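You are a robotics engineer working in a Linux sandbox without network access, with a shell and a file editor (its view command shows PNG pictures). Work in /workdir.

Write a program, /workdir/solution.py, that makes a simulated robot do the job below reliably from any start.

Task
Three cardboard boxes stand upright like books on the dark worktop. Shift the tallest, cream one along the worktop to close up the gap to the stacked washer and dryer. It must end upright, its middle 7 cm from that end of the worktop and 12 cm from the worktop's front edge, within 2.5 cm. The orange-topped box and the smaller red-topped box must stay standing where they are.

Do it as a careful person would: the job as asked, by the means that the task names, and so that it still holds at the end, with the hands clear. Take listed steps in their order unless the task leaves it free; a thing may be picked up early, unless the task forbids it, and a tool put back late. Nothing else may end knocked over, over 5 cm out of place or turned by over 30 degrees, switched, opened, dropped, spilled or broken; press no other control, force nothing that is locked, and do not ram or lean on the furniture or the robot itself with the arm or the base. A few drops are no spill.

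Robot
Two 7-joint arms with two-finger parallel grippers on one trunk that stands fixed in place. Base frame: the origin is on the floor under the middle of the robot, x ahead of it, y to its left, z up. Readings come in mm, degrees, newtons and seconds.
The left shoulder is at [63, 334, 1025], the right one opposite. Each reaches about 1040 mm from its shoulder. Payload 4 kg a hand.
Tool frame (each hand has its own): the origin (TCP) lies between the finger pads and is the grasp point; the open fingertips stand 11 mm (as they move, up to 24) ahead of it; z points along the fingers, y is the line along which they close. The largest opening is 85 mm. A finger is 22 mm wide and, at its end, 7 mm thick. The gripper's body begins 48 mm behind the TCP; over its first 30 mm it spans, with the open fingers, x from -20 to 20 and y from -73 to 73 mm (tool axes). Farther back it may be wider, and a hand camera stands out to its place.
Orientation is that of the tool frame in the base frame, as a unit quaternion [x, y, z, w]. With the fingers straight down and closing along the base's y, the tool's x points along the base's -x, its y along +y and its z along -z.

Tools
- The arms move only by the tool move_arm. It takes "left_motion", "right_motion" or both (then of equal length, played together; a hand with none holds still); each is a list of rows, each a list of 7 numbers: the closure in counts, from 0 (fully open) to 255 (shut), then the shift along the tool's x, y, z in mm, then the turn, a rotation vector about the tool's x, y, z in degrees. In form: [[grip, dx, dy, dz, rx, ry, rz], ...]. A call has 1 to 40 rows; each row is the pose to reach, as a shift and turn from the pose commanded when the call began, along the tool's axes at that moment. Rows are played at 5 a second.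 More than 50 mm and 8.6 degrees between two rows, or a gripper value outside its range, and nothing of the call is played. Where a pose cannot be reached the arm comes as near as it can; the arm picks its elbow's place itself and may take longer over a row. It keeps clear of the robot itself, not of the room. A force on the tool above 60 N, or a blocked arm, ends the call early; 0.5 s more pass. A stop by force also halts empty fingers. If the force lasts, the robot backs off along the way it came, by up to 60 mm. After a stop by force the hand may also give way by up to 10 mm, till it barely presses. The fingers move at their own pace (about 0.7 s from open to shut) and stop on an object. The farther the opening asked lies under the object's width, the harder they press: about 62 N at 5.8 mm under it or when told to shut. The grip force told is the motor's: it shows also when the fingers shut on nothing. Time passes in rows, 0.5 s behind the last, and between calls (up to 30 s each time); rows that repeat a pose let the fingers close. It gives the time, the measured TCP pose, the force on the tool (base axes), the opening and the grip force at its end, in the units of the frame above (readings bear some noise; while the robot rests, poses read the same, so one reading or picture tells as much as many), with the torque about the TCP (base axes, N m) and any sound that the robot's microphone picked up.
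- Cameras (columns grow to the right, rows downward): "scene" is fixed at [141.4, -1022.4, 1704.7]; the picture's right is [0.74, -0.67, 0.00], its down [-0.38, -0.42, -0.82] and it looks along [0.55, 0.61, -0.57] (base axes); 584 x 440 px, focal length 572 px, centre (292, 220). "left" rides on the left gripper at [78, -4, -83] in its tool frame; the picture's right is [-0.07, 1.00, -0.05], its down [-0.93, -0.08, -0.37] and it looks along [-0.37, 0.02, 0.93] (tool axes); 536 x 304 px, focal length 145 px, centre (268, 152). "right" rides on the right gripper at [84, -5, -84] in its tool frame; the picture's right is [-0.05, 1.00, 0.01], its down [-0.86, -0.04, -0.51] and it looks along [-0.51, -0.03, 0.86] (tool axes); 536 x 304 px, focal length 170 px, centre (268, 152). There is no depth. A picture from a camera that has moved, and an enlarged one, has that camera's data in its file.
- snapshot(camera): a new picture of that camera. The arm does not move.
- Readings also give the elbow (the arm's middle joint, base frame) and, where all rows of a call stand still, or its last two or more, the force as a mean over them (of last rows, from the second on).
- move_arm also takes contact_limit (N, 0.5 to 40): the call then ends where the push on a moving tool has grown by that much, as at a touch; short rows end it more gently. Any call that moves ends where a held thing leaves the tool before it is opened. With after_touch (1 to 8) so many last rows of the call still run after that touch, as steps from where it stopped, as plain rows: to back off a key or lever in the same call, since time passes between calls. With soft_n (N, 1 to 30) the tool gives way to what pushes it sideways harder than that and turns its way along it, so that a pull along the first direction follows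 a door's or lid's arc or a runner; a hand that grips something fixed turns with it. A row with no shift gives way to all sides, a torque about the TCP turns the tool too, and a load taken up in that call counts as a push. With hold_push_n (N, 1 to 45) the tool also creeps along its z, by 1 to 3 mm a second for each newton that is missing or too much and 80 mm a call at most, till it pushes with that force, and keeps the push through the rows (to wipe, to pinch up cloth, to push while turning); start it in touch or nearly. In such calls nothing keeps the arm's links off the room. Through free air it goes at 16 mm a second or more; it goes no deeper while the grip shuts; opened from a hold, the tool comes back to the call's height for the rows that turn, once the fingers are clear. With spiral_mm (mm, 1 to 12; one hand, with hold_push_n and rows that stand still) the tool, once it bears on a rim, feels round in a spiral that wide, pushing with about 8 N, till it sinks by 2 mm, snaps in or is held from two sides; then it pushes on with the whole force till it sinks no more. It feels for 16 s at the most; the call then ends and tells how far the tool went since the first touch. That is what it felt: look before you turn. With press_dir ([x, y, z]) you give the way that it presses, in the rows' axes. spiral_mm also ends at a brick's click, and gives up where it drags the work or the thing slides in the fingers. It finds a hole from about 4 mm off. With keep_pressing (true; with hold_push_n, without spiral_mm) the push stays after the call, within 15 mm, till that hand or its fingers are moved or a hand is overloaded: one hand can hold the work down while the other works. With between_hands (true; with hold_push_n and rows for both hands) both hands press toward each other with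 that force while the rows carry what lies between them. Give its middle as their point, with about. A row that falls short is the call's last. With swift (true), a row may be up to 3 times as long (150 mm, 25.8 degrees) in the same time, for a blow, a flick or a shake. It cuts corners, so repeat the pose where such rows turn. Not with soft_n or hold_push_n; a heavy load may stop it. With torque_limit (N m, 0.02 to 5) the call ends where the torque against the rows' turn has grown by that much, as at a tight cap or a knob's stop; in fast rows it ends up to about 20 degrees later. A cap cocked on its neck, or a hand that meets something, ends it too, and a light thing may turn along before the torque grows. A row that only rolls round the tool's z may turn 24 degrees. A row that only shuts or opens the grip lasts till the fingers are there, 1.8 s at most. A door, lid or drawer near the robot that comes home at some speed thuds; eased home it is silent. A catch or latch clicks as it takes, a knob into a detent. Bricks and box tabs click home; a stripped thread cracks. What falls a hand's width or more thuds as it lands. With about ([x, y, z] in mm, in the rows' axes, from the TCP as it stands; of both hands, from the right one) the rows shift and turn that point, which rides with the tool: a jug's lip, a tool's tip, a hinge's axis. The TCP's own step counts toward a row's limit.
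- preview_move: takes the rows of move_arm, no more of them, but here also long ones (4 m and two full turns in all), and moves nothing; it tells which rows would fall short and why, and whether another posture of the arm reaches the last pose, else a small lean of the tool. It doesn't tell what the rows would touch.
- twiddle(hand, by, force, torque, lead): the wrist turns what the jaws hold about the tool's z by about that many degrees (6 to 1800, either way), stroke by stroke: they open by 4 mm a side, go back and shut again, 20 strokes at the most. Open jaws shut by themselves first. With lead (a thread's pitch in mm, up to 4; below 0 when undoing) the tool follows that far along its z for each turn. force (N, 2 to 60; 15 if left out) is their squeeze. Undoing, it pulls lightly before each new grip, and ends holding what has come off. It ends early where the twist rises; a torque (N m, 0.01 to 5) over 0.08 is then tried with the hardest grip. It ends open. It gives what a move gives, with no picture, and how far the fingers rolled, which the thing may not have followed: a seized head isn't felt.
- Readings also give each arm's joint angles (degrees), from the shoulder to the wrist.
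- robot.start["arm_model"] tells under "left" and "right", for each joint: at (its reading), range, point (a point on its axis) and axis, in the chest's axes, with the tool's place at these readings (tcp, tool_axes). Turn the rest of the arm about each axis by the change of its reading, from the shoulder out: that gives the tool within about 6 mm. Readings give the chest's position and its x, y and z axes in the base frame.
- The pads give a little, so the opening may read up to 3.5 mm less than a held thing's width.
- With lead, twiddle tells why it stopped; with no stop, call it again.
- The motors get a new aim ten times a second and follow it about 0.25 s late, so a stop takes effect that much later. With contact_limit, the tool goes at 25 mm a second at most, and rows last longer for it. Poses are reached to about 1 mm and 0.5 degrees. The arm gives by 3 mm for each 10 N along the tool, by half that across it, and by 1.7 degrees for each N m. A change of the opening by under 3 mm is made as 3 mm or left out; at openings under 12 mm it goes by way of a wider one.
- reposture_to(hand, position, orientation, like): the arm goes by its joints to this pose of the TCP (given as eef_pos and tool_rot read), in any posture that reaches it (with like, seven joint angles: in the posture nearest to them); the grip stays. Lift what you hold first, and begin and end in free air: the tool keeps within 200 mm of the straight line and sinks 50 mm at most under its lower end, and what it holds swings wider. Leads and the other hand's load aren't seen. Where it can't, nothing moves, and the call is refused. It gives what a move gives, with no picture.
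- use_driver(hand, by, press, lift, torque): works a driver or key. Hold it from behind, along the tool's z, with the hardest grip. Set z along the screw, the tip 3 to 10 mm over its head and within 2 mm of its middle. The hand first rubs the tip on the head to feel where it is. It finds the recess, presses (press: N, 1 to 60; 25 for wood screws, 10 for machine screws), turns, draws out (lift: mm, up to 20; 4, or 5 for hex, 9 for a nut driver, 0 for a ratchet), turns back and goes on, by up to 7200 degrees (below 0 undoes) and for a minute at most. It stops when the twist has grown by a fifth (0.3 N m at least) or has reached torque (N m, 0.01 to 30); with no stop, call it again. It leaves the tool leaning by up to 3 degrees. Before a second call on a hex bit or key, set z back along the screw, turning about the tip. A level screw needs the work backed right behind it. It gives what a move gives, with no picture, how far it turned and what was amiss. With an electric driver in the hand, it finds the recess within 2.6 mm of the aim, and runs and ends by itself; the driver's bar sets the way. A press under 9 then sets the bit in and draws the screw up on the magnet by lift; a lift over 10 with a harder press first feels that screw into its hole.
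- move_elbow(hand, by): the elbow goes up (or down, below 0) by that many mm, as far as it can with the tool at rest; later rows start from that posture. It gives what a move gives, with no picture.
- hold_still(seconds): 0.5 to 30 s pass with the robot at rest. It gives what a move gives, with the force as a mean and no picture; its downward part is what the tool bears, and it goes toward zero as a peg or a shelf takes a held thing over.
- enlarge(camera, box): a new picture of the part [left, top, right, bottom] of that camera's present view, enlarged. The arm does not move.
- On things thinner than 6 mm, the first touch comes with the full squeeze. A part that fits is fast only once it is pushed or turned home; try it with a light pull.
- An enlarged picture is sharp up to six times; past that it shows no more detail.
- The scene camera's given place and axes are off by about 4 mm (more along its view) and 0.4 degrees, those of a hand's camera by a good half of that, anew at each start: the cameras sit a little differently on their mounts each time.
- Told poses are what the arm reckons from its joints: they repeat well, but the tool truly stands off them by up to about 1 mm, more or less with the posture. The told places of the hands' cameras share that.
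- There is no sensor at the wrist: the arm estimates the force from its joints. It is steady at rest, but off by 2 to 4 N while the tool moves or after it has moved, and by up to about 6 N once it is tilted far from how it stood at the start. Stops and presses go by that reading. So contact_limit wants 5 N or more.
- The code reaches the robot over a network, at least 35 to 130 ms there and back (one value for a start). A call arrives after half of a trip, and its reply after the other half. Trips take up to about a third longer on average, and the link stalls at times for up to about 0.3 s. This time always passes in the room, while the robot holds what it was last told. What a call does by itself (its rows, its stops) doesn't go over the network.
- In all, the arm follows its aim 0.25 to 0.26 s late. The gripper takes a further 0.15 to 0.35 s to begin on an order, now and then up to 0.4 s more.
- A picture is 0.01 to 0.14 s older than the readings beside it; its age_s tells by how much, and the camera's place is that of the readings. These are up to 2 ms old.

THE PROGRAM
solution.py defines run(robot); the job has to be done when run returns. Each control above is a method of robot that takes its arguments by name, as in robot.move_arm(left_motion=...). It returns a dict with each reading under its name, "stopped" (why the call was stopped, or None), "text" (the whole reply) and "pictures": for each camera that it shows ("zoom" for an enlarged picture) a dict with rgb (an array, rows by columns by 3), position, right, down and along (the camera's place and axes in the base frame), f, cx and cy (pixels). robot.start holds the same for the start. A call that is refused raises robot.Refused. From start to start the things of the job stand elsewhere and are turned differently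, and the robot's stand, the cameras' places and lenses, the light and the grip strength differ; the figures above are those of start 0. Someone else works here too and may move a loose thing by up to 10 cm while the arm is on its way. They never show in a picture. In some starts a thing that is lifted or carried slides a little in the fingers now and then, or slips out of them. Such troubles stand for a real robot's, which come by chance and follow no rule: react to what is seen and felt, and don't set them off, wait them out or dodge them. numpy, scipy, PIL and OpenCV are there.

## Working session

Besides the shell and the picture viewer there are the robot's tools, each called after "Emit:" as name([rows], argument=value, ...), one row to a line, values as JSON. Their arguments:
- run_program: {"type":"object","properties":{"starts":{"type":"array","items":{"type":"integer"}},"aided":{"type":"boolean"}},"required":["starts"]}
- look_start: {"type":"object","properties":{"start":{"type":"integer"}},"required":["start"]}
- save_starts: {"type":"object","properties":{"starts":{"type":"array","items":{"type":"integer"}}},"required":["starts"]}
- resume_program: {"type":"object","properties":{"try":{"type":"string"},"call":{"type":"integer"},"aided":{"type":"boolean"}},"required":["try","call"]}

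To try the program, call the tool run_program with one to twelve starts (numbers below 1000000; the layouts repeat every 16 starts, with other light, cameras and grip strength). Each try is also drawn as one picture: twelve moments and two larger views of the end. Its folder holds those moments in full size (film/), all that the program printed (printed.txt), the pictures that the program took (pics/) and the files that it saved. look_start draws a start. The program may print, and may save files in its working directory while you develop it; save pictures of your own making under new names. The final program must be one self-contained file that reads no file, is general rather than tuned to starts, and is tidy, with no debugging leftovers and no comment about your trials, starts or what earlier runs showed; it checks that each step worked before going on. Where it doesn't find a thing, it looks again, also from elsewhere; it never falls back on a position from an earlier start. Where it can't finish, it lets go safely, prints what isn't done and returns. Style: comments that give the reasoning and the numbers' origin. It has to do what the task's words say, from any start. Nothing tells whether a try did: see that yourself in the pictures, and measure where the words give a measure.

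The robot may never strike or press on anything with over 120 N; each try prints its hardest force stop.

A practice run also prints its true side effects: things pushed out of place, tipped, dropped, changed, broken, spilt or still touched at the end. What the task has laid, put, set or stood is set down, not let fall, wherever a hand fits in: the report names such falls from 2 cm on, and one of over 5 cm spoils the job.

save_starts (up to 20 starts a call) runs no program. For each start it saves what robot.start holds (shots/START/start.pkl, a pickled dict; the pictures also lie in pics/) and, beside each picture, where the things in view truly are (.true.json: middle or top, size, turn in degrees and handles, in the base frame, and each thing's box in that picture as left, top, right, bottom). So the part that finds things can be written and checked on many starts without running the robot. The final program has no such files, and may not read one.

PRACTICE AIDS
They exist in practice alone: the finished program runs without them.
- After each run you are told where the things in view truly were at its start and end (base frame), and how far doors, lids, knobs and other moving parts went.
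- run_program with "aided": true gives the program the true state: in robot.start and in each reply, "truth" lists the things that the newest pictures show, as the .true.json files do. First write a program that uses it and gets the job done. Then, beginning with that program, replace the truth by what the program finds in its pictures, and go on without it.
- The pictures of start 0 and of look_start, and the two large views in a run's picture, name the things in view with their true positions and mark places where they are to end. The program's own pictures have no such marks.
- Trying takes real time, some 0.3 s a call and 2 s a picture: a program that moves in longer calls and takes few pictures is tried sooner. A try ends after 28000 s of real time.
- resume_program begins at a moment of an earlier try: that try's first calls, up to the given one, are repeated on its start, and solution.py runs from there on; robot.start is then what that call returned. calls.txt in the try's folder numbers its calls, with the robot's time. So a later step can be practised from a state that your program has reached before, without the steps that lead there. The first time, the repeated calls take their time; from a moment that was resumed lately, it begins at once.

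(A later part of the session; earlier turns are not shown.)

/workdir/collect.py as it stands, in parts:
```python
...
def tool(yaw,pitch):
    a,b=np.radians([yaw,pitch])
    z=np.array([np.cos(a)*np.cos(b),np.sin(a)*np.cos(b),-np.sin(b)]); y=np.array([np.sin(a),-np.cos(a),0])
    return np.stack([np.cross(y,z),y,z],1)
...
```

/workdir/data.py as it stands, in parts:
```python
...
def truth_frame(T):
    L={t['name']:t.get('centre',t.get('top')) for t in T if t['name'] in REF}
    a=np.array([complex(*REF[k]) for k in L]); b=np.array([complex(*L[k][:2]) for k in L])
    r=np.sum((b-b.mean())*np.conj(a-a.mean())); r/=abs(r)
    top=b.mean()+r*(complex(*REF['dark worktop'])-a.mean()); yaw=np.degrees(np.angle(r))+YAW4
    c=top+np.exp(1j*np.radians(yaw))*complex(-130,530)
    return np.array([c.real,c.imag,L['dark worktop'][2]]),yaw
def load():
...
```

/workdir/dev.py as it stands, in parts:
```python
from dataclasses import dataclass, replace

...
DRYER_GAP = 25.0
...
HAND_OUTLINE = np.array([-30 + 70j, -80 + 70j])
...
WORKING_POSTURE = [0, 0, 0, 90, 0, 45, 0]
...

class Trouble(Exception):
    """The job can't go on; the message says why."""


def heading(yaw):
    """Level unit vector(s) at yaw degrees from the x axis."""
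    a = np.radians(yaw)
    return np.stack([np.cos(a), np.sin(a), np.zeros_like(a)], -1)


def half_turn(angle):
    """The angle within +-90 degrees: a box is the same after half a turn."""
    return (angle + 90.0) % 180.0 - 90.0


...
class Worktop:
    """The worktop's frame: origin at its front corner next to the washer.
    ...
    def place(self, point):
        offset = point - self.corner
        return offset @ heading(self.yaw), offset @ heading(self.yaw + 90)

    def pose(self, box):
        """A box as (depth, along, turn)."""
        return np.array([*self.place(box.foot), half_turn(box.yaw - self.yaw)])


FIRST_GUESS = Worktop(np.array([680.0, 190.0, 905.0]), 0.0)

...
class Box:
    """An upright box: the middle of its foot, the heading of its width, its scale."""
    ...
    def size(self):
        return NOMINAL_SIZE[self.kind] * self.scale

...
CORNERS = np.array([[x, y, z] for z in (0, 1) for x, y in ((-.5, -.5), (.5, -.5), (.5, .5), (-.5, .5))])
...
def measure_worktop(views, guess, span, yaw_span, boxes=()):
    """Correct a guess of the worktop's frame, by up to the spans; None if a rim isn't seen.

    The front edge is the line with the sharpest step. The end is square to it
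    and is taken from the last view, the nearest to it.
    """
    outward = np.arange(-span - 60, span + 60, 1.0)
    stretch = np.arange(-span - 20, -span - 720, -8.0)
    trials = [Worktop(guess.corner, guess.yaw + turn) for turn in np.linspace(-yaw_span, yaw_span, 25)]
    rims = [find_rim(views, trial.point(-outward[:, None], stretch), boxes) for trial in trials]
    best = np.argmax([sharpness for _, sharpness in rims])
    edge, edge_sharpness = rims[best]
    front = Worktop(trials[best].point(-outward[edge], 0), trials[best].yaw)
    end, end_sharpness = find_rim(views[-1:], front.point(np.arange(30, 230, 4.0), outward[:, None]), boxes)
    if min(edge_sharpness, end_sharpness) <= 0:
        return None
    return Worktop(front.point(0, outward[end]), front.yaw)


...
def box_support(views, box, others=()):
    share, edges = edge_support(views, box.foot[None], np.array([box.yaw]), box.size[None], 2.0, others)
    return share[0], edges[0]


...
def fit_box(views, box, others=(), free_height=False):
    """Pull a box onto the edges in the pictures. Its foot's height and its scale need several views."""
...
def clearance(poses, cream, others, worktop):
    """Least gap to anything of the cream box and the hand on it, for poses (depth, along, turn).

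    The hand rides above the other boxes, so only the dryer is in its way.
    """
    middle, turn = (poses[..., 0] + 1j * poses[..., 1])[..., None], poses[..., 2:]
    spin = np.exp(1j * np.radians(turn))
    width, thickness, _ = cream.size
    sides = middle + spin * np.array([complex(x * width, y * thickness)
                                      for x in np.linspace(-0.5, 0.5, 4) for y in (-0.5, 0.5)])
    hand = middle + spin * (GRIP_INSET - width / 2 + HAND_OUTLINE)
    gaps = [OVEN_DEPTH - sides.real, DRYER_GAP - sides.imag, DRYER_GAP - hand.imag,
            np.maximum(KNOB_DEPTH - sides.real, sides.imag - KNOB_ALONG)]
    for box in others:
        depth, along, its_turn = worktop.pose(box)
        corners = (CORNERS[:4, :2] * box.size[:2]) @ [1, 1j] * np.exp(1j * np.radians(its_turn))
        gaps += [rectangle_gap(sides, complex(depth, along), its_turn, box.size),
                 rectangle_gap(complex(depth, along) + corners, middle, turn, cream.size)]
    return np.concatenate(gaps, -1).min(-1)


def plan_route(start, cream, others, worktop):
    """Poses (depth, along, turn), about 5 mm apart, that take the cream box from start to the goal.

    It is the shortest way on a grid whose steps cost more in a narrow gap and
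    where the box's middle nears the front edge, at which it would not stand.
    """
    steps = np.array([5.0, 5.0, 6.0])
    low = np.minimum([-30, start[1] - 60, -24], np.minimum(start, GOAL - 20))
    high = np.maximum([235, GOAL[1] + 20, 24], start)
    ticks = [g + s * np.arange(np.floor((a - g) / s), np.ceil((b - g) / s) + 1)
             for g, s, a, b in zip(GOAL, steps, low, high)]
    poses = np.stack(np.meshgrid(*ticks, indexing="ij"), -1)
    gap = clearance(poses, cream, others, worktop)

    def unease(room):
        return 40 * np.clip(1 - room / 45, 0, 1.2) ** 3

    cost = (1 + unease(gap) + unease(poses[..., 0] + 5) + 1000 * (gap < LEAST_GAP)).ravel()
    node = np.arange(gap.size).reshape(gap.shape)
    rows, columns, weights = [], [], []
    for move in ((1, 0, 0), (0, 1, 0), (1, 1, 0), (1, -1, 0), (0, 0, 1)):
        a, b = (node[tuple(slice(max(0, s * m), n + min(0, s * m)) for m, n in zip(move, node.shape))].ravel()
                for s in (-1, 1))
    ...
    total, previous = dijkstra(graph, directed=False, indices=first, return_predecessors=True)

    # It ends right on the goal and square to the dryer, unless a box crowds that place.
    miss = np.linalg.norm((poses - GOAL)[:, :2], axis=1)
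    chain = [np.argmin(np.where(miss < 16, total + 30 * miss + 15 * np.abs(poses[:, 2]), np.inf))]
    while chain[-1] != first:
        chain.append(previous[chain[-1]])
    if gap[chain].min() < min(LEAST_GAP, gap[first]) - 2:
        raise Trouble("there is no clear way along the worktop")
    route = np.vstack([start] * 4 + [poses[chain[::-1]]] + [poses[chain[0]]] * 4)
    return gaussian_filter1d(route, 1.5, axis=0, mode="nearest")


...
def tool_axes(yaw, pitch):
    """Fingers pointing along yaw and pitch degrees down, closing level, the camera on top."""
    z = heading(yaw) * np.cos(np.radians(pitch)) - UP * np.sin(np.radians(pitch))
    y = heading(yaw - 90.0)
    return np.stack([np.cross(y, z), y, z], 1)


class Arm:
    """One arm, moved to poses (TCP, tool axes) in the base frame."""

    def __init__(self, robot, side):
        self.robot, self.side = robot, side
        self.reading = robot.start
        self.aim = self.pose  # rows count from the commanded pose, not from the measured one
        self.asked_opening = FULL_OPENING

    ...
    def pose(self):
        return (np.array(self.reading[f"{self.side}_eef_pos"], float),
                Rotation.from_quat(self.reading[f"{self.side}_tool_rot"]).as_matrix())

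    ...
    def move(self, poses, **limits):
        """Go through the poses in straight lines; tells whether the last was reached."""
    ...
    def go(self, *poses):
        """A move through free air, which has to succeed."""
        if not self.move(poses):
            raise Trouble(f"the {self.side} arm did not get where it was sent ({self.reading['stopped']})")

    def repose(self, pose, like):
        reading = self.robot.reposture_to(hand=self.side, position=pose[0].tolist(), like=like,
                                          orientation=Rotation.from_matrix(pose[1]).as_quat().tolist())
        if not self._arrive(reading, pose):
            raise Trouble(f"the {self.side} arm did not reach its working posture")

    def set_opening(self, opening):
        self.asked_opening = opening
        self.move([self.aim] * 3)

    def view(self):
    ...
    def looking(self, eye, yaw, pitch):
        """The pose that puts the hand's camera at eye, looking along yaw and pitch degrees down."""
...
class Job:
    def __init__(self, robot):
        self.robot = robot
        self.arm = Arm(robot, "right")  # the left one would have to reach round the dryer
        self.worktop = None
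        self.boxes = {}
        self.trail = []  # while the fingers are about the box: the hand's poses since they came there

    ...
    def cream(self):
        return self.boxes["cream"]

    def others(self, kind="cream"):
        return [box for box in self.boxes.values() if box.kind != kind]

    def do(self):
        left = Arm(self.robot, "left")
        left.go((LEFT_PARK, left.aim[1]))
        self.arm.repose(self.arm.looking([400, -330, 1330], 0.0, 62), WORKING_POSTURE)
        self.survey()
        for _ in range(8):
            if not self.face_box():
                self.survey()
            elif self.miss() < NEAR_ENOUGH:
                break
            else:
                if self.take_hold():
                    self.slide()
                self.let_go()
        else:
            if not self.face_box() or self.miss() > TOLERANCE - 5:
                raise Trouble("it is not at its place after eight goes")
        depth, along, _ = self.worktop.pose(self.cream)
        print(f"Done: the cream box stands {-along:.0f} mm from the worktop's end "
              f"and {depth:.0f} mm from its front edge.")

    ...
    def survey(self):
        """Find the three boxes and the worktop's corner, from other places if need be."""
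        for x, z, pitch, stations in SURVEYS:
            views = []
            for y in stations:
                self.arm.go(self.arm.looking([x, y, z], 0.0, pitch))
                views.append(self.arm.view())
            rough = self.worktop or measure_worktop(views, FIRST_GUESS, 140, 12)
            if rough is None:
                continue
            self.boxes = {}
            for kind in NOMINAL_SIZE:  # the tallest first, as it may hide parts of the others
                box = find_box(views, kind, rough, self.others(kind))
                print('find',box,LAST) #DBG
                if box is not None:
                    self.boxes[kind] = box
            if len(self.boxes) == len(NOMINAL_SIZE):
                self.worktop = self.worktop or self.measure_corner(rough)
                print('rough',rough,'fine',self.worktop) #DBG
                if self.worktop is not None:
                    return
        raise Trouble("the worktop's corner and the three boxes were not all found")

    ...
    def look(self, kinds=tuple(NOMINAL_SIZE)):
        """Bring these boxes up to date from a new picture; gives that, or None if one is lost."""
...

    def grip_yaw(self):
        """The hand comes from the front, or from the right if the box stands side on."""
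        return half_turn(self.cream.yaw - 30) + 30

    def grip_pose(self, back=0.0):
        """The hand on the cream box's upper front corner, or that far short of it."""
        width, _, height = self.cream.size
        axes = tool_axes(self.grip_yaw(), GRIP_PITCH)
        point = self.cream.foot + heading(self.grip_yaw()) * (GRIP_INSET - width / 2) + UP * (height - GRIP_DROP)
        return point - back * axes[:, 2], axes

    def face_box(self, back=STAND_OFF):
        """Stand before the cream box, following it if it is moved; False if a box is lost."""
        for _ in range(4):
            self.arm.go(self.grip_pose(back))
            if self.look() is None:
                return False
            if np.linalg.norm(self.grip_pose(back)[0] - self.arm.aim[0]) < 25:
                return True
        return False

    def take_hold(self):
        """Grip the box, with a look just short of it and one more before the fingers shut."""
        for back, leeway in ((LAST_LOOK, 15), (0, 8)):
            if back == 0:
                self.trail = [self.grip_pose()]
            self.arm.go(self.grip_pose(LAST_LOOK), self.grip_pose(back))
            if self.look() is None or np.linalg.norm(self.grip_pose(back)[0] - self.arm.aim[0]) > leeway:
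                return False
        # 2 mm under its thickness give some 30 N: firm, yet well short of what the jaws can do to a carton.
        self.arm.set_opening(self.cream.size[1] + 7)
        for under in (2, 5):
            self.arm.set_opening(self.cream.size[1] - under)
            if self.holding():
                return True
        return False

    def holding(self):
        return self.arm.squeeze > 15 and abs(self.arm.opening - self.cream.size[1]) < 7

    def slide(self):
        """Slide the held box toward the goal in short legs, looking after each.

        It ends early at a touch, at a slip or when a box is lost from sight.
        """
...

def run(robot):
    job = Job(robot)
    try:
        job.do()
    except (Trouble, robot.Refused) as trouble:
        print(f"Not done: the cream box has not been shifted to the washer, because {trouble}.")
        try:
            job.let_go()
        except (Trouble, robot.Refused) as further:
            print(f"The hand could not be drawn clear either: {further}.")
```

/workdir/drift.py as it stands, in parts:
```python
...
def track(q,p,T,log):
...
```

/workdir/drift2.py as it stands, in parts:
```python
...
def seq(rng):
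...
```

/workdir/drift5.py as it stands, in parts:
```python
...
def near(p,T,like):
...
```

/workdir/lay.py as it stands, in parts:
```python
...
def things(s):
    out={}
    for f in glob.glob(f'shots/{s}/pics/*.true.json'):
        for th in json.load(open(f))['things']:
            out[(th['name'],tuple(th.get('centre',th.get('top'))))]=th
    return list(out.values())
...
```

```bash
cd /workdir && cat > drift7.py <<'EOF'
from drift5 import *
for ready,like in eval(sys.argv[1]):
    like=np.array(like,float)
    rng=np.random.default_rng(0); A=[]
    while len(A)<60:
        S=seq(rng)
        if max(np.linalg.norm(p-310*T[:,2]-[58,-332,1025]) for p,T in S)>722: continue
        RP=(np.array(ready,float),tool(0,36)); q=q0=near(*RP,like); L=[]
        for p,T in [S[3],S[2],S[1]]+S[4:]+S[-2:]+S[-2:]: q=track(q,p,T,L)
        L=np.array(L); A.append([L.min(0),L.max(0),np.abs(np.diff(L,axis=0)).max(0),L[-1]])
    print(ready,like,'q0',q0,'elbow',fkj(q0)[3][3])
    A=np.array(A)
    bad=((A[:,0,:7]<RG[:,0]+12)|(A[:,1,:7]>RG[:,1]-12))
    print('  bad',bad.sum(0),'\n    min',A[:,0].min(0),'\n    max',A[:,1].max(0),'\n    step',A[:,2].max(0)[:7],'end',A[0,3,:7])
EOF
python drift7.py "[((450,-60,1215),[-18,7,-86,98,61,69,-85]),((450,-60,1215),[0,6,-65,98,61,69,-85]),((450,-60,1215),[20,5,-40,98,61,69,-85])]" > a.txt & cd /workdir; python drift7.py "[((450,-60,1215),[60,4,0,98,61,69,-85]),((450,-60,1215),[90,5,35,98,61,69,-85]),((500,-60,1215),[0,12,-60,93,61,69,-85])]" > b.txt; wait; cat a.txt b.txt
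```

```text
(450, -60, 1215) [-18.   7. -86.  98.  61.  69. -85.] q0 [-18.   7. -86.  98.  61.  69. -85.] elbow [  98. -354. 1443.]
  bad [ 0  0  0  0  0 11  0] 
    min [ -88.  -43. -160.   22.  -13.  -17. -110. -114. -741. 1065.] 
    max [  81.   85.   64.  124.  135.  113.   14.  457. -103. 1446.] 
    step [27. 18. 26. 14. 23. 21. 18.] end [ 12.  48. -95.  90. 108. 102. -93.]
(450, -60, 1215) [  0.   6. -65.  98.  61.  69. -85.] q0 [ -2.   1. -65.  98.  55.  63. -81.] elbow [  63. -339. 1446.]
  bad [7 0 6 0 3 0 1] 
    min [ -16.  -68.  -65.   25. -181.  -71. -203. -124. -567. 1174.] 
    max [ 276.   68.  273.  126.  139.   89.  144.  358.   55. 1446.] 
    step [17.  6. 17. 14. 16. 11. 17.] end [108.  33.  83.  93.   2.  30. -41.]
(450, -60, 1215) [ 20.   5. -40.  98.  61.  69. -85.] q0 [ 21.   0. -41.  99.  54.  62. -80.] elbow [  60. -337. 1446.]
  bad [9 0 9 0 1 0 1] 
    min [  -7.  -65.  -42.   25. -174.  -63. -190. -121. -592. 1172.] 
    max [ 278.   69.  282.  126.  129.   90.  136.  366.   56. 1446.] 
    step [35.  9. 36. 14. 19. 12. 16.] end [109.  38.  89.  93. -13.  30. -29.]
(450, -60, 1215) [ 60.   4.   0.  98.  61.  69. -85.] q0 [ 61.  -1.  -1. 100.  54.  63. -81.] elbow [  62. -338. 1446.]
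  bad [56  0 15  0  3  0  1] 
    min [  14.  -65.   -2.   25. -179.  -55. -206.  -85. -666. 1174.] 
    max [ 283.   68.  285.  125.  138.   96.  142.  410.   39. 1446.] 
    step [34. 15. 33. 14. 36.  9. 32.] end [201. -21. 132.  93.  80.  63. -94.]
(450, -60, 1215) [ 90.   5.  35.  98.  61.  69. -85.] q0 [ 94.  -2.  31. 101.  55.  63. -81.] elbow [  67. -341. 1445.]
  bad [60  0  0  0  0  0  0] 
    min [  78.  -72.   28.   25.   43.   32. -111.  -13. -723. 1161.] 
    max [ 221.    1.  132.  126.  117.  100.  -12.  431.  -99. 1446.] 
    step [ 7.  4.  6. 14.  7.  6. 12.] end [188. -32. 104.  93.  93.  80. -96.]
(500, -60, 1215) [  0.  12. -60.  93.  61.  69. -85.] q0 [ -1.   8. -63.  95.  61.  63. -80.] elbow [ 113. -340. 1442.]
  bad [7 0 6 0 3 0 1] 
    min [ -16.  -68.  -65.   25. -181.  -71. -203. -124. -568. 1174.] 
    max [ 276.   68.  273.  126.  139.   89.  144.  357.   55. 1446.] 
    step [17.  6. 17. 14. 17. 11. 17.] end [108.  33.  83.  93.   2.  30. -41.]
```

```bash
cd /workdir && sed -i 's/\[S\[3\],S\[2\],S\[1\]\]+S\[4:\]/S[1:]/' drift7.py && (python drift7.py "[((450,-60,1215),[-18,7,-86,98,61,69,-85]),((450,-60,1215),[-25,12,-95,98,61,72,-85])]" > a.txt & python drift7.py "[((450,-60,1215),[-32,18,-105,98,65,76,-88]),((450,-60,1215),[-40,25,-115,98,68,82,-90])]" > b.txt; wait; cat a.txt b.txt)
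```

```text
(450, -60, 1215) [-18.   7. -86.  98.  61.  69. -85.] q0 [-18.   7. -86.  98.  61.  69. -85.] elbow [  98. -354. 1443.]
  bad [0 0 0 0 0 1 0] 
    min [-118.  -28. -157.   22.  -13.   -8. -111.   -6. -741. 1112.] 
    max [  99.   78.   76.  124.  119.  106.  -13.  427.   14. 1446.] 
    step [14.  9. 14. 14. 10.  9. 12.] end [ 14.  33. -73.  90.  93.  81. -96.]
(450, -60, 1215) [-25.  12. -95.  98.  61.  72. -85.] q0 [-17.  10. -90.  98.  65.  72. -87.] elbow [ 119. -361. 1440.]
  bad [0 0 0 0 0 2 0] 
    min [ -96.   -0. -157.   22.   59.   29. -111.    2. -741. 1110.] 
    max [  43.   79.  -50.  124.  120.  107.  -14.  430.  -98. 1445.] 
    step [20.  6. 26. 14.  6.  6. 12.] end [ 13.  35. -75.  90.  94.  83. -96.]
(450, -60, 1215) [ -32.   18. -105.   98.   65.   76.  -88.] q0 [-16.  14. -94.  98.  69.  77. -90.] elbow [ 149. -368. 1435.]
  bad [0 0 0 0 0 8 0] 
    min [ -93.    9. -159.   22.   66.   42. -110.   22. -741. 1106.] 
    max [  43.   79.  -53.  124.  123.  108.  -15.  435. -100. 1441.] 
    step [ 8.  2.  9. 14.  6.  5. 12.] end [ 12.  38. -81.  90.  98.  88. -95.]
(450, -60, 1215) [ -40.   25. -115.   98.   68.   82.  -90.] q0 [-14.  18. -97.  98.  73.  83. -92.] elbow [ 180. -372. 1426.]
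  bad [ 0  0  0  0  0 38  0] 
    min [ -90.   15. -161.   22.   70.   48. -110.   45. -740. 1094.] 
    max [  43.   81.  -57.  124.  126.  110.  -16.  441. -101. 1432.] 
    step [ 5.  2.  5. 14.  6.  5. 12.] end [ 12.  42. -86.  90. 101.  93. -95.]
```

```bash
cd /workdir && python - <<'EOF'
from PIL import Image
import glob
W=Image.new('RGB',(536*3,304*3))
for i,s in enumerate([0,3,6,8,10,11,12,13,15]):
    W.paste(Image.open(glob.glob(f'shots/{s}/pics/*right.png')[0]),(536*(i%3),304*(i//3)))
W.save('right_starts.png')
EOF
```

```text
(no output)
```

View /workdir/right_starts.png

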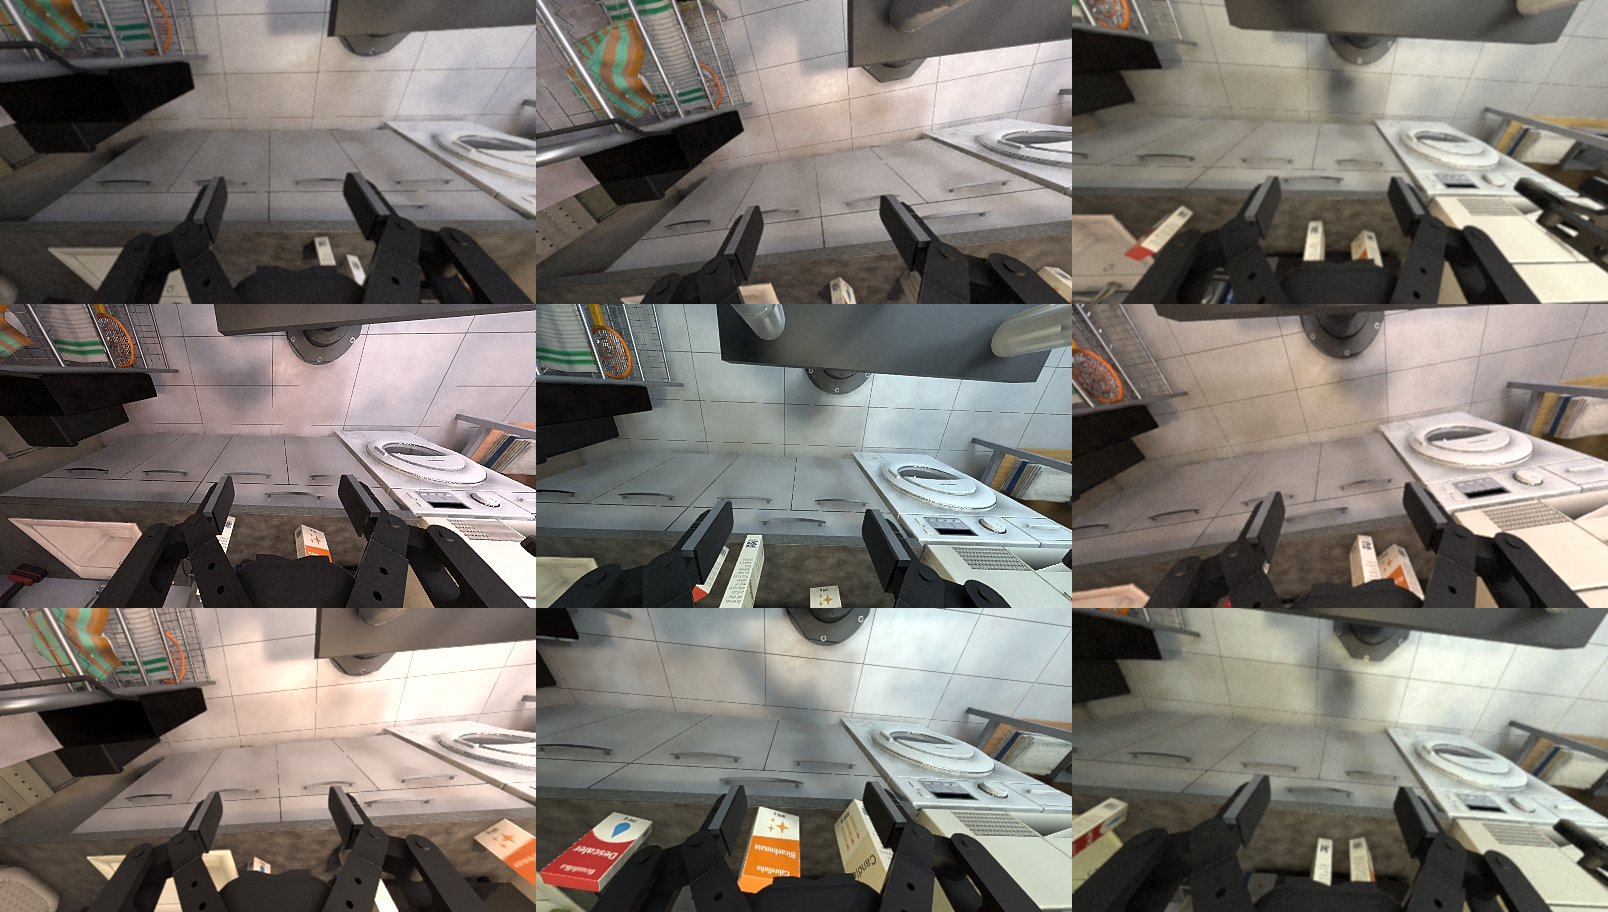

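```bash
cd /workdir && python - <<'EOF'
import pickle,numpy as np
np.set_printoptions(precision=0,suppress=True)
for s,pix in ((0,[(222,55),(192,75),(200,20),(135,40)]),(3,[(215,103),(207,125),(195,60),(140,105)]),(12,[(228,75),(207,95),(205,30),(135,70)]),(8,[(176,67),(157,85)])):
    d=pickle.load(open(f'shots/{s}/start.pkl','rb')); p=d['pictures']['right']
    print(s,np.array(p['position']),d['right_eef_pos'],d['right_elbow'])
    for u,v in pix:
        r=np.array(p['along'])+np.array(p['right'])*(u-p['cx'])/p['f']+np.array(p['down'])*(v-p['cy'])/p['f']
        print('   ',p['position']+r*(0-p['position'][2])/r[2])
for s in range(16):
    d=pickle.load(open(f'shots/{s}/start.pkl','rb')); print(s,np.array(d['right_eef_pos']),np.array(d['right_joint angles']),np.array(d['left_eef_pos']))
EOF
```

```text
0 [ 186. -611. 1219.] [270.5, -606.2, 1135.7] [74.1, -360.2, 1443.9]
    [ 188. -912.    0.]
    [  292. -1132.     0.]
    [    9. -1006.     0.]
    [   85. -1424.     0.]
3 [ 206. -594. 1228.] [287.2, -594.9, 1147.4] [76.0, -361.1, 1444.0]
    [  259. -1018.     0.]
    [  415. -1121.     0.]
    [  -33. -1087.     0.]
    [  209. -1590.     0.]
12 [ 201. -596. 1259.] [283.9, -599.6, 1176.2] [87.0, -358.2, 1443.9]
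    [ 223. -899.    0.]
    [  345. -1079.     0.]
    [ -41. -998.    0.]
    [  148. -1545.     0.]
8 [ 265. -305. 1263.] [347.4, -301.4, 1178.1] [148.0, -525.1, 1387.1]
    [  226. -1047.     0.]
    [  340. -1246.     0.]
0 [ 270. -606. 1136.] [ -55.    4.   -3.   85.    0.   90. -127.] [ 356.  121. 1177.]
1 [ 311. -211. 1210.] [ 56.  -5.  27.  81.   2. 104. 152.] [ 438.  144. 1115.]
2 [ 309. -214. 1228.] [ 96. -10.  56.  78.   9. 108. 143.] [ 360.  109. 1162.]
3 [ 287. -595. 1147.] [ -53.    5.   -4.   83.    0.   92. -131.] [ 446.  112. 1121.]
4 [ 344. -152. 1192.] [ 31.   4.  -1.  76.   0. 100. 148.] [ 422.  183. 1156.]
5 [ 327. -186. 1219.] [ 30.   0.   2.  75.   0. 105. 152.] [ 355.  124. 1178.]
6 [ 324. -190. 1191.] [ 27.  -1.  -0.  81.   0. 100. 152.] [ 365.   91. 1140.]
7 [ 287. -595. 1165.] [ -26.    5.   26.   80.   -2.   96. -128.] [ 432.  158. 1112.]
8 [ 347. -301. 1178.] [112. -31.  60.  87.  28. 108. 133.] [ 459.   32. 1150.]
9 [ 391. -241. 1134.] [-47.  24. -91.  85.  24.  95. 138.] [ 363.   98. 1189.]
10 [ 304. -220. 1220.] [101. -14.  56.  80.  12. 108. 138.] [ 364.   97. 1185.]
11 [ 367.  -81. 1163.] [ 38.  11.  -1.  72.   0.  96. 141.] [ 402.  223. 1168.]
12 [ 284. -600. 1176.] [ -38.    5.   14.   78.   -1.   98. -128.] [ 441.  131. 1111.]
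13 [ 424. -178. 1110.] [-24.  24. -72.  81.  23.  91. 134.] [ 354.  127. 1149.]
14 [ 426. -172. 1114.] [ -2.  14. -34.  80.   8.  88. 149.] [ 360.  109. 1156.]
15 [ 340. -161. 1190.] [ 30.   2.  -1.  78.   0. 100. 149.] [ 419.  190. 1123.]
```

```bash
cd /workdir && python - <<'EOF'
from drift5 import *
import pickle
q=near(np.array([450,-60,1215.]),tool(0,36),np.array([-16,14,-94,98,69,77,-90.]))
for p in ([400,-100,1215.],[400,-200,1215.],[400,-330,1215.]):
  q1=track(q,np.array(p),tool(0,35),[]); print(p,q1,fkj(q1)[3][3])
  A=[]
  for s in range(20):
    d=pickle.load(open(f'shots/{s}/start.pkl','rb')); q0=np.array(d['right_joint angles'])
    P=np.array([fkj(q0+(q1-q0)*t)[0] for t in np.linspace(0,1,21)]); A.append([P.min(0),P.max(0)])
  A=np.array(A); print(A[:,0].min(0),A[:,1].max(0))
EOF
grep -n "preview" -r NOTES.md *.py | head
```

```text
[400, -100, 1215.0] [ -34.   18. -121.  106.   70.   86.  -95.] [ 154. -412. 1427.]
[ 271. -606. 1090.] [ 443.  -81. 1263.]
[400, -200, 1215.0] [ -50.   33. -143.  115.   74.   97.  -93.] [ 192. -511. 1382.]
[ 271. -606. 1057.] [ 426.  -81. 1243.]
[400, -330, 1215.0] [ -64.   50. -158.  120.   75.  105.  -79.] [ 187. -626. 1296.]
[ 271. -606. 1030.] [ 426.  -81. 1232.]
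```

```bash
cd /workdir && python - <<'EOF'
s=open('dev.py').read()
def rep(a,b):
    global s
    assert s.count(a)==1,(s.count(a),a)
    s=s.replace(a,b)
i=s.index('from dataclasses'); j=s.index('class Trouble')
s='''"""Shift the cream box along the worktop to its place beside the washer and dryer.

The right hand's camera measures the worktop's corner and the three boxes. The
right hand then takes the cream box by its upper front corner, which stands
above the other two, and slides it round them on a planned route. It looks
again before the grip, after every leg of the route and after letting go, and
takes hold anew until the box is seen standing at its place.

Lengths are in mm, angles in degrees and forces in N, in the robot's base frame
unless they are given as (depth, along, turn); see Worktop for those.
"""
from dataclasses import dataclass, replace

import cv2
import numpy as np
from scipy.ndimage import gaussian_filter1d
from scipy.optimize import least_squares
from scipy.sparse import csr_matrix
from scipy.sparse.csgraph import dijkstra
from scipy.spatial.transform import Rotation

UP = np.array([0.0, 0.0, 1.0])

# The task: 12 cm from the front edge and 7 cm from the end, within 2.5 cm.
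# The cameras' mounts may put a measure 1 cm out, so a much smaller miss is corrected.
GOAL = np.array([120.0, -70.0, 0.0])
TOLERANCE, NEAR_ENOUGH = 25.0, 9.0

# Width, thickness and height of these kinds of box; each box's own scale is measured.
NOMINAL_SIZE = {
    "cream": np.array([100.0, 45.0, 200.0]),
    "orange": np.array([100.0, 50.0, 150.0]),
    "red": np.array([80.0, 40.0, 130.0]),
}
GOOD_FIT = 0.65  # a box's true outline has a merit near 0.9, a chance one about 0.5

# The kitchen's fittings, as measured in the worktop's frame: the oven's door,
# its knobs (they stand out to the right of KNOB_ALONG), the dryer's side and front.
OVEN_DEPTH = 272.0
KNOB_DEPTH, KNOB_ALONG = 245.0, -540.0
DRYER_ALONG, DRYER_DEPTH = 25.0, -20.0
LEAST_GAP = 8.0  # a little more than the error in a box's place
SAFE_DEPTH = 20.0  # a box whose middle is this far in from the edge stands by itself

# The right arm, from its model. Upper arm and forearm make 734 mm; the elbow stays a little bent.
SHOULDER = np.array([58.0, -332.0, 1025.0])
WRIST_REACH, WRIST_TO_TCP = 726.0, 310.0
FULL_OPENING = 85.0
HAND_HALF_WIDTH = 73.0

# Pitched down by 30 degrees, the hand's body stays above the other boxes and
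# its camera before the oven's handle. The grip point lies this far in from the
# box's front and down from its top: the pads are then wholly on the box, and
# its corner is 1 cm short of the finger links, which begin 29 mm behind the TCP.
GRIP_PITCH = 30.0
GRIP_INSET, GRIP_DROP = 14.0, 14.0
STAND_OFF = 190.0  # back along the fingers: from here the whole box and its neighbours show
LAST_LOOK = 75.0  # from here the fingertips are still 4 cm short of it
SKIM = 2.0  # the hand takes the box's weight by this much, so that drag at its foot can't tip it
LEG = 20  # steps of the route between two looks, about 1 dm
TOUCH = 14.0  # well over the force reading's error of up to 6 N plus the box's weight

# Free places: the left hand out of the way, and the right one 2 dm short of the
# furniture. With its elbow out to the side like this, straight moves anywhere
# over the worktop keep the upper arm off the vertical, where the shoulder would flip.
LEFT_PARK = np.array([330.0, 480.0, 1180.0])
READY, READY_PITCH = np.array([400.0, -100.0, 1215.0]), 35.0
READY_POSTURE = [-34, 18, -121, 106, 70, 86, -95]

# Rows of places for the camera, as (x, z, pitch, each y). All are before the
# worktop and above the boxes; the later rows are for what the first one misses.
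SURVEYS = [(450, 1330, 62, (-600, -330, -60)),
           (480, 1360, 66, (-700, -450, -200, 0)),
           (420, 1300, 58, (-520, -270, -20))]


'''+s[j:]
rep('''FIRST_GUESS = Worktop''','''# Only the middle of the search for the corner, which spans 14 cm and 12 degrees to each side.
SEARCH_MIDDLE = Worktop''')
rep('views, FIRST_GUESS','views, SEARCH_MIDDLE')
rep('''    hand = middle + spin * (GRIP_INSET - width / 2 + HAND_OUTLINE)
    gaps = [OVEN_DEPTH - sides.real, DRYER_GAP - sides.imag, DRYER_GAP - hand.imag,''','''    hand = middle + spin * (GRIP_INSET - width / 2 - np.array([30, 80]) + 1j * HAND_HALF_WIDTH)
    gaps = [OVEN_DEPTH - sides.real, DRYER_ALONG - sides.imag, DRYER_ALONG - hand.imag,''')
rep('''def plan_route(''','''def spare_reach(poses, cream, worktop):
    """How much farther the arm could stretch while it holds the cream box at these poses."""
    pitch = np.radians(GRIP_PITCH)
    behind = cream.size[0] / 2 - GRIP_INSET + WRIST_TO_TCP * np.cos(pitch)
    above = cream.size[2] - GRIP_DROP + WRIST_TO_TCP * np.sin(pitch)
    wrist = worktop.point(poses[..., 0], poses[..., 1], above) - behind * heading(worktop.yaw + poses[..., 2])
    return WRIST_REACH - np.linalg.norm(wrist - SHOULDER, axis=-1)


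def plan_route(''')
rep('''    It is the shortest way on a grid whose steps cost more in a narrow gap and
    where the box's middle nears the front edge, at which it would not stand.''','''    It is the shortest way on a grid whose steps cost more in a narrow gap, near
    the end of the arm's reach, and where the box's middle nears the front edge.''')
rep('''    gap = clearance(poses, cream, others, worktop)

''','''    gap = np.minimum(clearance(poses, cream, others, worktop), LEAST_GAP + 3 * spare_reach(poses, cream, worktop))

''')
rep('''        self.asked_opening = opening
        self.move([self.aim] * 3)
''','''        """A brush of the closing fingers may end the call and halt them; they are then told again."""
        self.asked_opening = opening
        for _ in range(3):
            if self.move([self.aim] * 3):
                return
''')
rep('''        self.arm.repose(self.arm.looking([400, -330, 1330], 0.0, 62), WORKING_POSTURE)''','''        self.arm.repose((READY, tool_axes(0.0, READY_PITCH)), READY_POSTURE)''')
i=s.index('    def grip_yaw'); j=s.index('def run(robot)')
s=s[:i]+'''    def grip_pose(self, back=0.0):
        """The hand on the cream box's upper front corner, or that far short of it.

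        It comes from the front, or from the right if the box stands side on. Next
        to the dryer it comes askew if it must; the closing fingers then turn the box.
        """
        width, _, height = self.cream.size
        yaw = half_turn(self.cream.yaw - 30) + 30
        point = self.cream.foot + heading(yaw) * (GRIP_INSET - width / 2) + UP * (height - GRIP_DROP)
        depth, along = self.worktop.place(point)
        room = DRYER_ALONG - LEAST_GAP - HAND_HALF_WIDTH - along
        least_yaw = self.worktop.yaw - np.degrees(np.arctan2(room, max(depth - DRYER_DEPTH, 1)))
        axes = tool_axes(np.clip(least_yaw, yaw, yaw + 25), GRIP_PITCH)
        return point - back * axes[:, 2], axes

    def face_box(self):
        """Stand before the cream box, following it if it is moved; False if a box is lost."""
        for _ in range(4):
            self.arm.go(self.grip_pose(STAND_OFF))
            if self.look() is None:
                return False
            if np.linalg.norm(self.grip_pose(STAND_OFF)[0] - self.arm.aim[0]) < 25:
                return True
        return False

    def take_hold(self):
        """Grip the box, with a look just short of it and one more before the fingers shut."""
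        self.trail = [self.grip_pose()]
        for back, leeway in ((LAST_LOOK, 15), (0, 8)):
            if not self.arm.move([self.grip_pose(LAST_LOOK), self.grip_pose(back)], contact_limit=TOUCH):
                return False
            if self.look() is None or np.linalg.norm(self.grip_pose(back)[0] - self.arm.aim[0]) > leeway:
                return False
        thickness = self.cream.size[1]
        for _ in range(3):
            # In steps, so as to stop at some 30 N: firm, yet half of what the jaws can do to a carton.
            for opening in thickness + np.array([5, -3, -6.5]):
                self.arm.set_opening(opening)
                if self.arm.squeeze > 20:
                    break
            if self.arm.opening < thickness + 3:
                break
            # Held too wide: the finger links have met the box's corner. Draw back a little.
            self.arm.set_opening(thickness + 26)
            self.arm.draw_back(6)
        self.trail = [self.arm.aim]
        return self.holding()

    def holding(self):
        """The pads give by up to 3.5 mm, and the thickness is known to about 2 mm."""
        return self.arm.squeeze > 12 and -6 < self.arm.opening - self.cream.size[1] < 3

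    def slide(self):
        """Slide the held box toward the goal in short legs, looking after each.

        It ends early at a touch, at a slip or when a box is lost from sight.
        """
        position, axes = self.arm.aim
        ahead = (self.cream.foot - position) @ heading(tool_yaw(axes))  # sideways the pads have centred it
        height = position[2] - self.worktop.corner[2] + SKIM

        def hand_pose(depth, along, turn):
            yaw = self.worktop.yaw + turn
            return self.worktop.point(depth, along, height) - ahead * heading(yaw), tool_axes(yaw, GRIP_PITCH)

        def carry_along():
            position, axes = self.arm.aim
            x, y, _ = position + ahead * heading(tool_yaw(axes))
            self.boxes["cream"] = replace(self.cream, foot=np.array([x, y, self.cream.foot[2]]), yaw=tool_yaw(axes))
            return np.array([*self.worktop.place(self.cream.foot), self.cream.yaw - self.worktop.yaw])

        passed = [carry_along()]
        for _ in range(30):
            route = plan_route(passed[-1], self.cream, self.others(), self.worktop)
            if route is None:
                break
            leg = route if len(route) <= LEG + 6 else route[:LEG]
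            print('leg',leg[0].round(1),leg[-1].round(1),'gap',clearance(route,self.cream,self.others(),self.worktop).min().round(1),'depth',route[:,0].min().round(),route[:,0].max().round()) #DBG
            arrived = self.arm.move([hand_pose(*pose) for pose in leg[::-2][::-1]], contact_limit=TOUCH)
            here = carry_along()
            passed += [*leg[:np.argmin(np.linalg.norm(leg - here, axis=1)):2], here]
            if leg is route or not (arrived and self.holding() and self.still_in_hand()):
                break
        # Stopped where the box would not stand by itself: take it back the way it came.
        way_back = []
        while len(passed) > 1 and passed[-1][0] < SAFE_DEPTH:
            passed.pop()
            way_back.append(hand_pose(*passed[-1]))
        if way_back and self.holding():
            self.arm.move(way_back, contact_limit=TOUCH)
            carry_along()
        if self.holding():
            self.arm.move([(self.arm.aim[0] - SKIM * UP, self.arm.aim[1])], contact_limit=TOUCH / 2)
        if route is None:
            raise Trouble("there is no clear way along the worktop")

    def still_in_hand(self):
        """Look whether the held box is where the hand should have it, and the others are still seen."""
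        view = self.look(("orange", "red"))
        if view is None:
            return False
        held = replace(self.cream, foot=self.cream.foot + SKIM * UP)
        seen = fit_box([view], held)
        print('   inhand',((seen.foot-held.foot)@np.stack([heading(seen.yaw),heading(seen.yaw+90)],1)).round(1),np.round(box_support([view],seen),2).tolist()) #DBG
        return np.linalg.norm(seen.foot - held.foot) < LEAST_GAP and box_support([view], seen)[0] > GOOD_FIT

    def let_go(self):
        """Open the fingers and draw them out along their own line."""
        if not self.at_box:
            return
        self.at_box = False
        if self.arm.asked_opening < FULL_OPENING:
            self.arm.set_opening(self.cream.size[1] + 26)
        self.arm.draw_back(LAST_LOOK)
        self.arm.asked_opening = FULL_OPENING
        self.arm.draw_back(STAND_OFF - LAST_LOOK)


'''+s[j:]
rep('''        self.trail = [self.grip_pose()]
''','''        self.at_box = True
''')
rep('''        self.trail = [self.arm.aim]
''','')
rep('''        self.trail = []  # while the fingers are about the box: the hand's poses since they came there''','''        self.at_box = False  # whether the hand has gone in to the cream box''')
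rep('''class Arm:''','''def tool_yaw(axes):
    return np.degrees(np.arctan2(axes[1, 2], axes[0, 2]))


class Arm:''')
rep('''    def repose(''','''    def draw_back(self, distance):
        position, axes = self.aim
        self.go((position - distance * axes[:, 2], axes))

    def repose(''')
rep('''        raise Trouble("there is no clear way along the worktop")
    route''','''        return None
    route''')
rep('''that take the cream box from start to the goal.
''','''from start to the goal; None if there is no way.
''')
open('dev.py','w').write(s)
EOF
cat > tplan.py <<'EOF'
import json,glob,time,numpy as np,cv2
import dev as D
from data import truth_frame
np.set_printoptions(precision=0,suppress=True)
def layout(s):
    T=[]
    for f in glob.glob(f'shots/{s}/pics/*scene*.true.json'):
        d=json.load(open(f)); T+= d if isinstance(d,list) else d.get('things',[])
    c,a=truth_frame(T); W=D.Worktop(c,a); W=D.Worktop(W.point(-5,-1),a); B={}
    for t in T:
        if t['name']=='household box':
            k='cream' if t['size'][2]>170 else 'orange' if t['size'][2]>135 else 'red'
            B[k]=D.Box(k,np.array([*t['centre'][:2],c[2]]),t['yaw'],t['size'][2]/D.NOMINAL_SIZE[k][2])
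    return W,B
if __name__=='__main__':
    im=np.full((4*260,4*450,3),255,np.uint8)
    for s in range(16):
        W,B=layout(s); O=[B['orange'],B['red']]; t=time.time(); r=D.plan_route(W.pose(B['cream']),B['cream'],O,W)
        print(s,W.pose(B['cream']),W.pose(B['orange']),'gap',D.clearance(r,B['cream'],O,W).min().round(),'depth',r[:,0].min().round(),r[:,0].max().round(),'reach',D.spare_reach(r,B['cream'],W).min().round(),'end',r[-1],round(time.time()-t,1))
        px=lambda n,u:(int(450*(s%4)+30-u*.55),int(260*(s//4)+190-n*.55))
        def box(p,size,col):
            c=complex(p[0],p[1])+(D.CORNERS[:4,:2]*size[:2])@[1,1j]*np.exp(1j*np.radians(p[2]))
            cv2.polylines(im,[np.array([px(z.real,z.imag) for z in c])],True,col,1)
        for n in (0,272): cv2.line(im,px(n,0),px(n,-730),(0,0,0))
        for p in list(r[::5])+[r[-1]]: box(p,B['cream'].size,(160,160,160))
        box(W.pose(B['orange']),B['orange'].size,(0,140,255))
        if W.pose(B['red'])[1]>-720: box(W.pose(B['red']),B['red'].size,(0,0,255))
        cv2.putText(im,str(s),px(290,0),0,.6,(0,0,0))
    cv2.imwrite('plans.png',im)
EOF
python tplan.py
```

```text
/workdir/data.py:11: RuntimeWarning: invalid value encountered in scalar divide
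  r=np.sum((b-b.mean())*np.conj(a-a.mean())); r/=abs(r)
Traceback (most recent call last):
  File "/workdir/tplan.py", line 18, in <module>
    W,B=layout(s); O=[B['orange'],B['red']]; t=time.time(); r=D.plan_route(W.pose(B['cream']),B['cream'],O,W)
                                                              ~~~~~~~~~~~~^^^^^^^^^^^^^^^^^^^^^^^^^^^^^^^^^^^
  File "/workdir/dev.py", line 477, in plan_route
    ticks = [g + s * np.arange(np.floor((a - g) / s), np.ceil((b - g) / s) + 1)
                     ~~~~~~~~~^^^^^^^^^^^^^^^^^^^^^^^^^^^^^^^^^^^^^^^^^^^^^^^^^
ValueError: arange: cannot compute length
```

View /workdir/plans.png

```text
The path /workdir/plans.png does not exist. Please provide a valid path.
```

```bash
cd /workdir && sed -i 's/\*scene\*.true.json/*.true.json/' tplan.py && python - <<'EOF'
s=open('tplan.py').read()
s=s.replace("c,a=truth_frame(T); W=","""c,a=truth_frame(T)
    if np.isnan(a):
        w=[t for t in T if t['name']=='dark worktop'][0]; a=w['yaw']+90; c=np.array(w['top'])-130*D.heading(a)+530*D.heading(a+90)
    W=""")
open('tplan.py','w').write(s)
EOF
python tplan.py 2>&1 | grep -v -i "warn\|r=np"
```

```text
0 [ 172. -583.  -21.] [ 171. -195.   -9.] gap 22.0 depth 35.0 172.0 reach 53.0 end [120. -70.   0.] 0.1
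1 [  76. -604.  -13.] [ 191. -369.   64.] gap 22.0 depth 60.0 120.0 reach 55.0 end [120. -70.   0.] 0.1
2 [  85. -616.  -22.] [  88. -326.  -45.] gap 20.0 depth 80.0 205.0 reach 67.0 end [120. -70.   0.] 0.1
Traceback (most recent call last):
  File "/workdir/tplan.py", line 21, in <module>
    W,B=layout(s); O=[B['orange'],B['red']]; t=time.time(); r=D.plan_route(W.pose(B['cream']),B['cream'],O,W)
        ~~~~~~^^^
  File "/workdir/tplan.py", line 9, in layout
    c,a=truth_frame(T)
        ~~~~~~~~~~~^^^
  File "/workdir/data.py", line 14, in truth_frame
    return np.array([c.real,c.imag,L['dark worktop'][2]]),yaw
                                   ~^^^^^^^^^^^^^^^^
KeyError: 'dark worktop'
```

View /workdir/plans.png

```text
The path /workdir/plans.png does not exist. Please provide a valid path.
```

```bash
cd /workdir && python - <<'EOF' 2>&1 | grep -v -i "warn\|r=np"
import json,glob,pickle,numpy as np
from data import truth_frame,load
F={o['s']:(o['corner'],o['yaw']) for o in load()}
for s in (12,14):
    F[s]=truth_frame([t for v in pickle.load(open(f'runs/007_start{s}/log.pkl','rb')) for t in v['truth']])
for s in range(16):
    if s not in F:
        T=[]
        for f in glob.glob(f'shots/{s}/pics/*.true.json'):
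            d=json.load(open(f)); T+= d if isinstance(d,list) else d.get('things',[])
        F[s]=truth_frame(T)
    print(s,F[s][0].round(),round(F[s][1],1))
pickle.dump(F,open('frames.pkl','wb'))
s=open('tplan.py').read()
i=s.index('c,a=truth_frame'); j=s.index('    W=D.Worktop(c,a)')
s=s[:i]+"c,a=pickle.load(open('frames.pkl','rb'))[s]\n"+s[j:]
open('tplan.py','w').write('import pickle\n'+s)
EOF
python tplan.py
```

```text
0 [679. 204. 904.] -1.9
1 [644. 240. 909.] 3.0
2 [651. 226. 902.] 3.7
3 [624. 249. 915.] 3.6
4 [713. 183. 914.] 0.4
5 [740. 137. 904.] -5.3
6 [634. 145. 901.] -1.3
7 [680. 254. 907.] 4.2
8 [736. 161. 899.] -3.1
9 [730. 181. 904.] -5.2
10 [663. 173. 904.] 1.4
11 [694. 231. 902.] 6.4
12 [624. 251. 906.] 1.4
13 [675. 120. 899.] -5.5
14 [708. 199. 904.] -0.8
15 [646. 215. 915.] -0.1
0 [ 172. -583.  -21.] [ 172. -194.   -9.] gap 22.0 depth 35.0 172.0 reach 54.0 end [120. -70.   0.] 0.1
1 [  76. -604.  -13.] [ 191. -369.   64.] gap 22.0 depth 60.0 120.0 reach 55.0 end [120. -70.   0.] 0.1
2 [  85. -616.  -22.] [  87. -326.  -45.] gap 20.0 depth 80.0 205.0 reach 65.0 end [120. -70.   0.] 0.1
3 [  92. -591.  -20.] [ 177. -216.  -19.] gap 22.0 depth 35.0 120.0 reach 59.0 end [120. -70.   0.] 0.1
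4 [ 119. -379.   -5.] [  41. -265.  -10.] gap 22.0 depth 119.0 180.0 reach 45.0 end [120. -70.   0.] 0.0
5 [ 141. -333.  -29.] [ 153. -183.   22.] gap 22.0 depth 25.0 141.0 reach 25.0 end [120. -70.   0.] 0.0
6 [ 160. -383.    6.] [ 214. -208.  -24.] gap 22.0 depth 70.0 160.0 reach 124.0 end [120. -70.   0.] 0.0
7 [ 126. -632.  -16.] [  32. -506.   83.] gap 22.0 depth 120.0 150.0 reach 25.0 end [120. -70.   0.] 0.1
8 [  65. -665.  -19.] [  89. -356.   64.] gap 19.0 depth 65.0 200.0 reach 43.0 end [120. -70.   0.] 0.1
9 [  57. -540.   -5.] [  69. -226.  -45.] gap 22.0 depth 55.0 195.0 reach 30.0 end [120. -70.   0.] 0.1
10 [  13. -514.    2.] [ 211. -288.  -78.] gap 22.0 depth 13.0 120.0 reach 89.0 end [120. -70.   0.] 0.1
11 [  63. -270.  -23.] [ 128. -181.  -44.] gap 11.0 depth 15.0 120.0 reach 36.0 end [120. -70.   0.] 0.0
12 [  96. -621.   -9.] [  50. -191.  -33.] gap 22.0 depth 95.0 185.0 reach 57.0 end [120. -70.   0.] 0.1
13 [  18. -172.  -19.] [  37. -357.   73.] gap 22.0 depth 18.0 120.0 reach 107.0 end [120. -70.   0.] 0.0
14 [  73. -348.  -23.] [  42. -205.   42.] gap 22.0 depth 73.0 185.0 reach 37.0 end [120. -70.   0.] 0.0
15 [ 164. -382.   -8.] [ 146. -257.   23.] gap 19.0 depth 20.0 164.0 reach 65.0 end [120. -70.   0.] 0.0
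```

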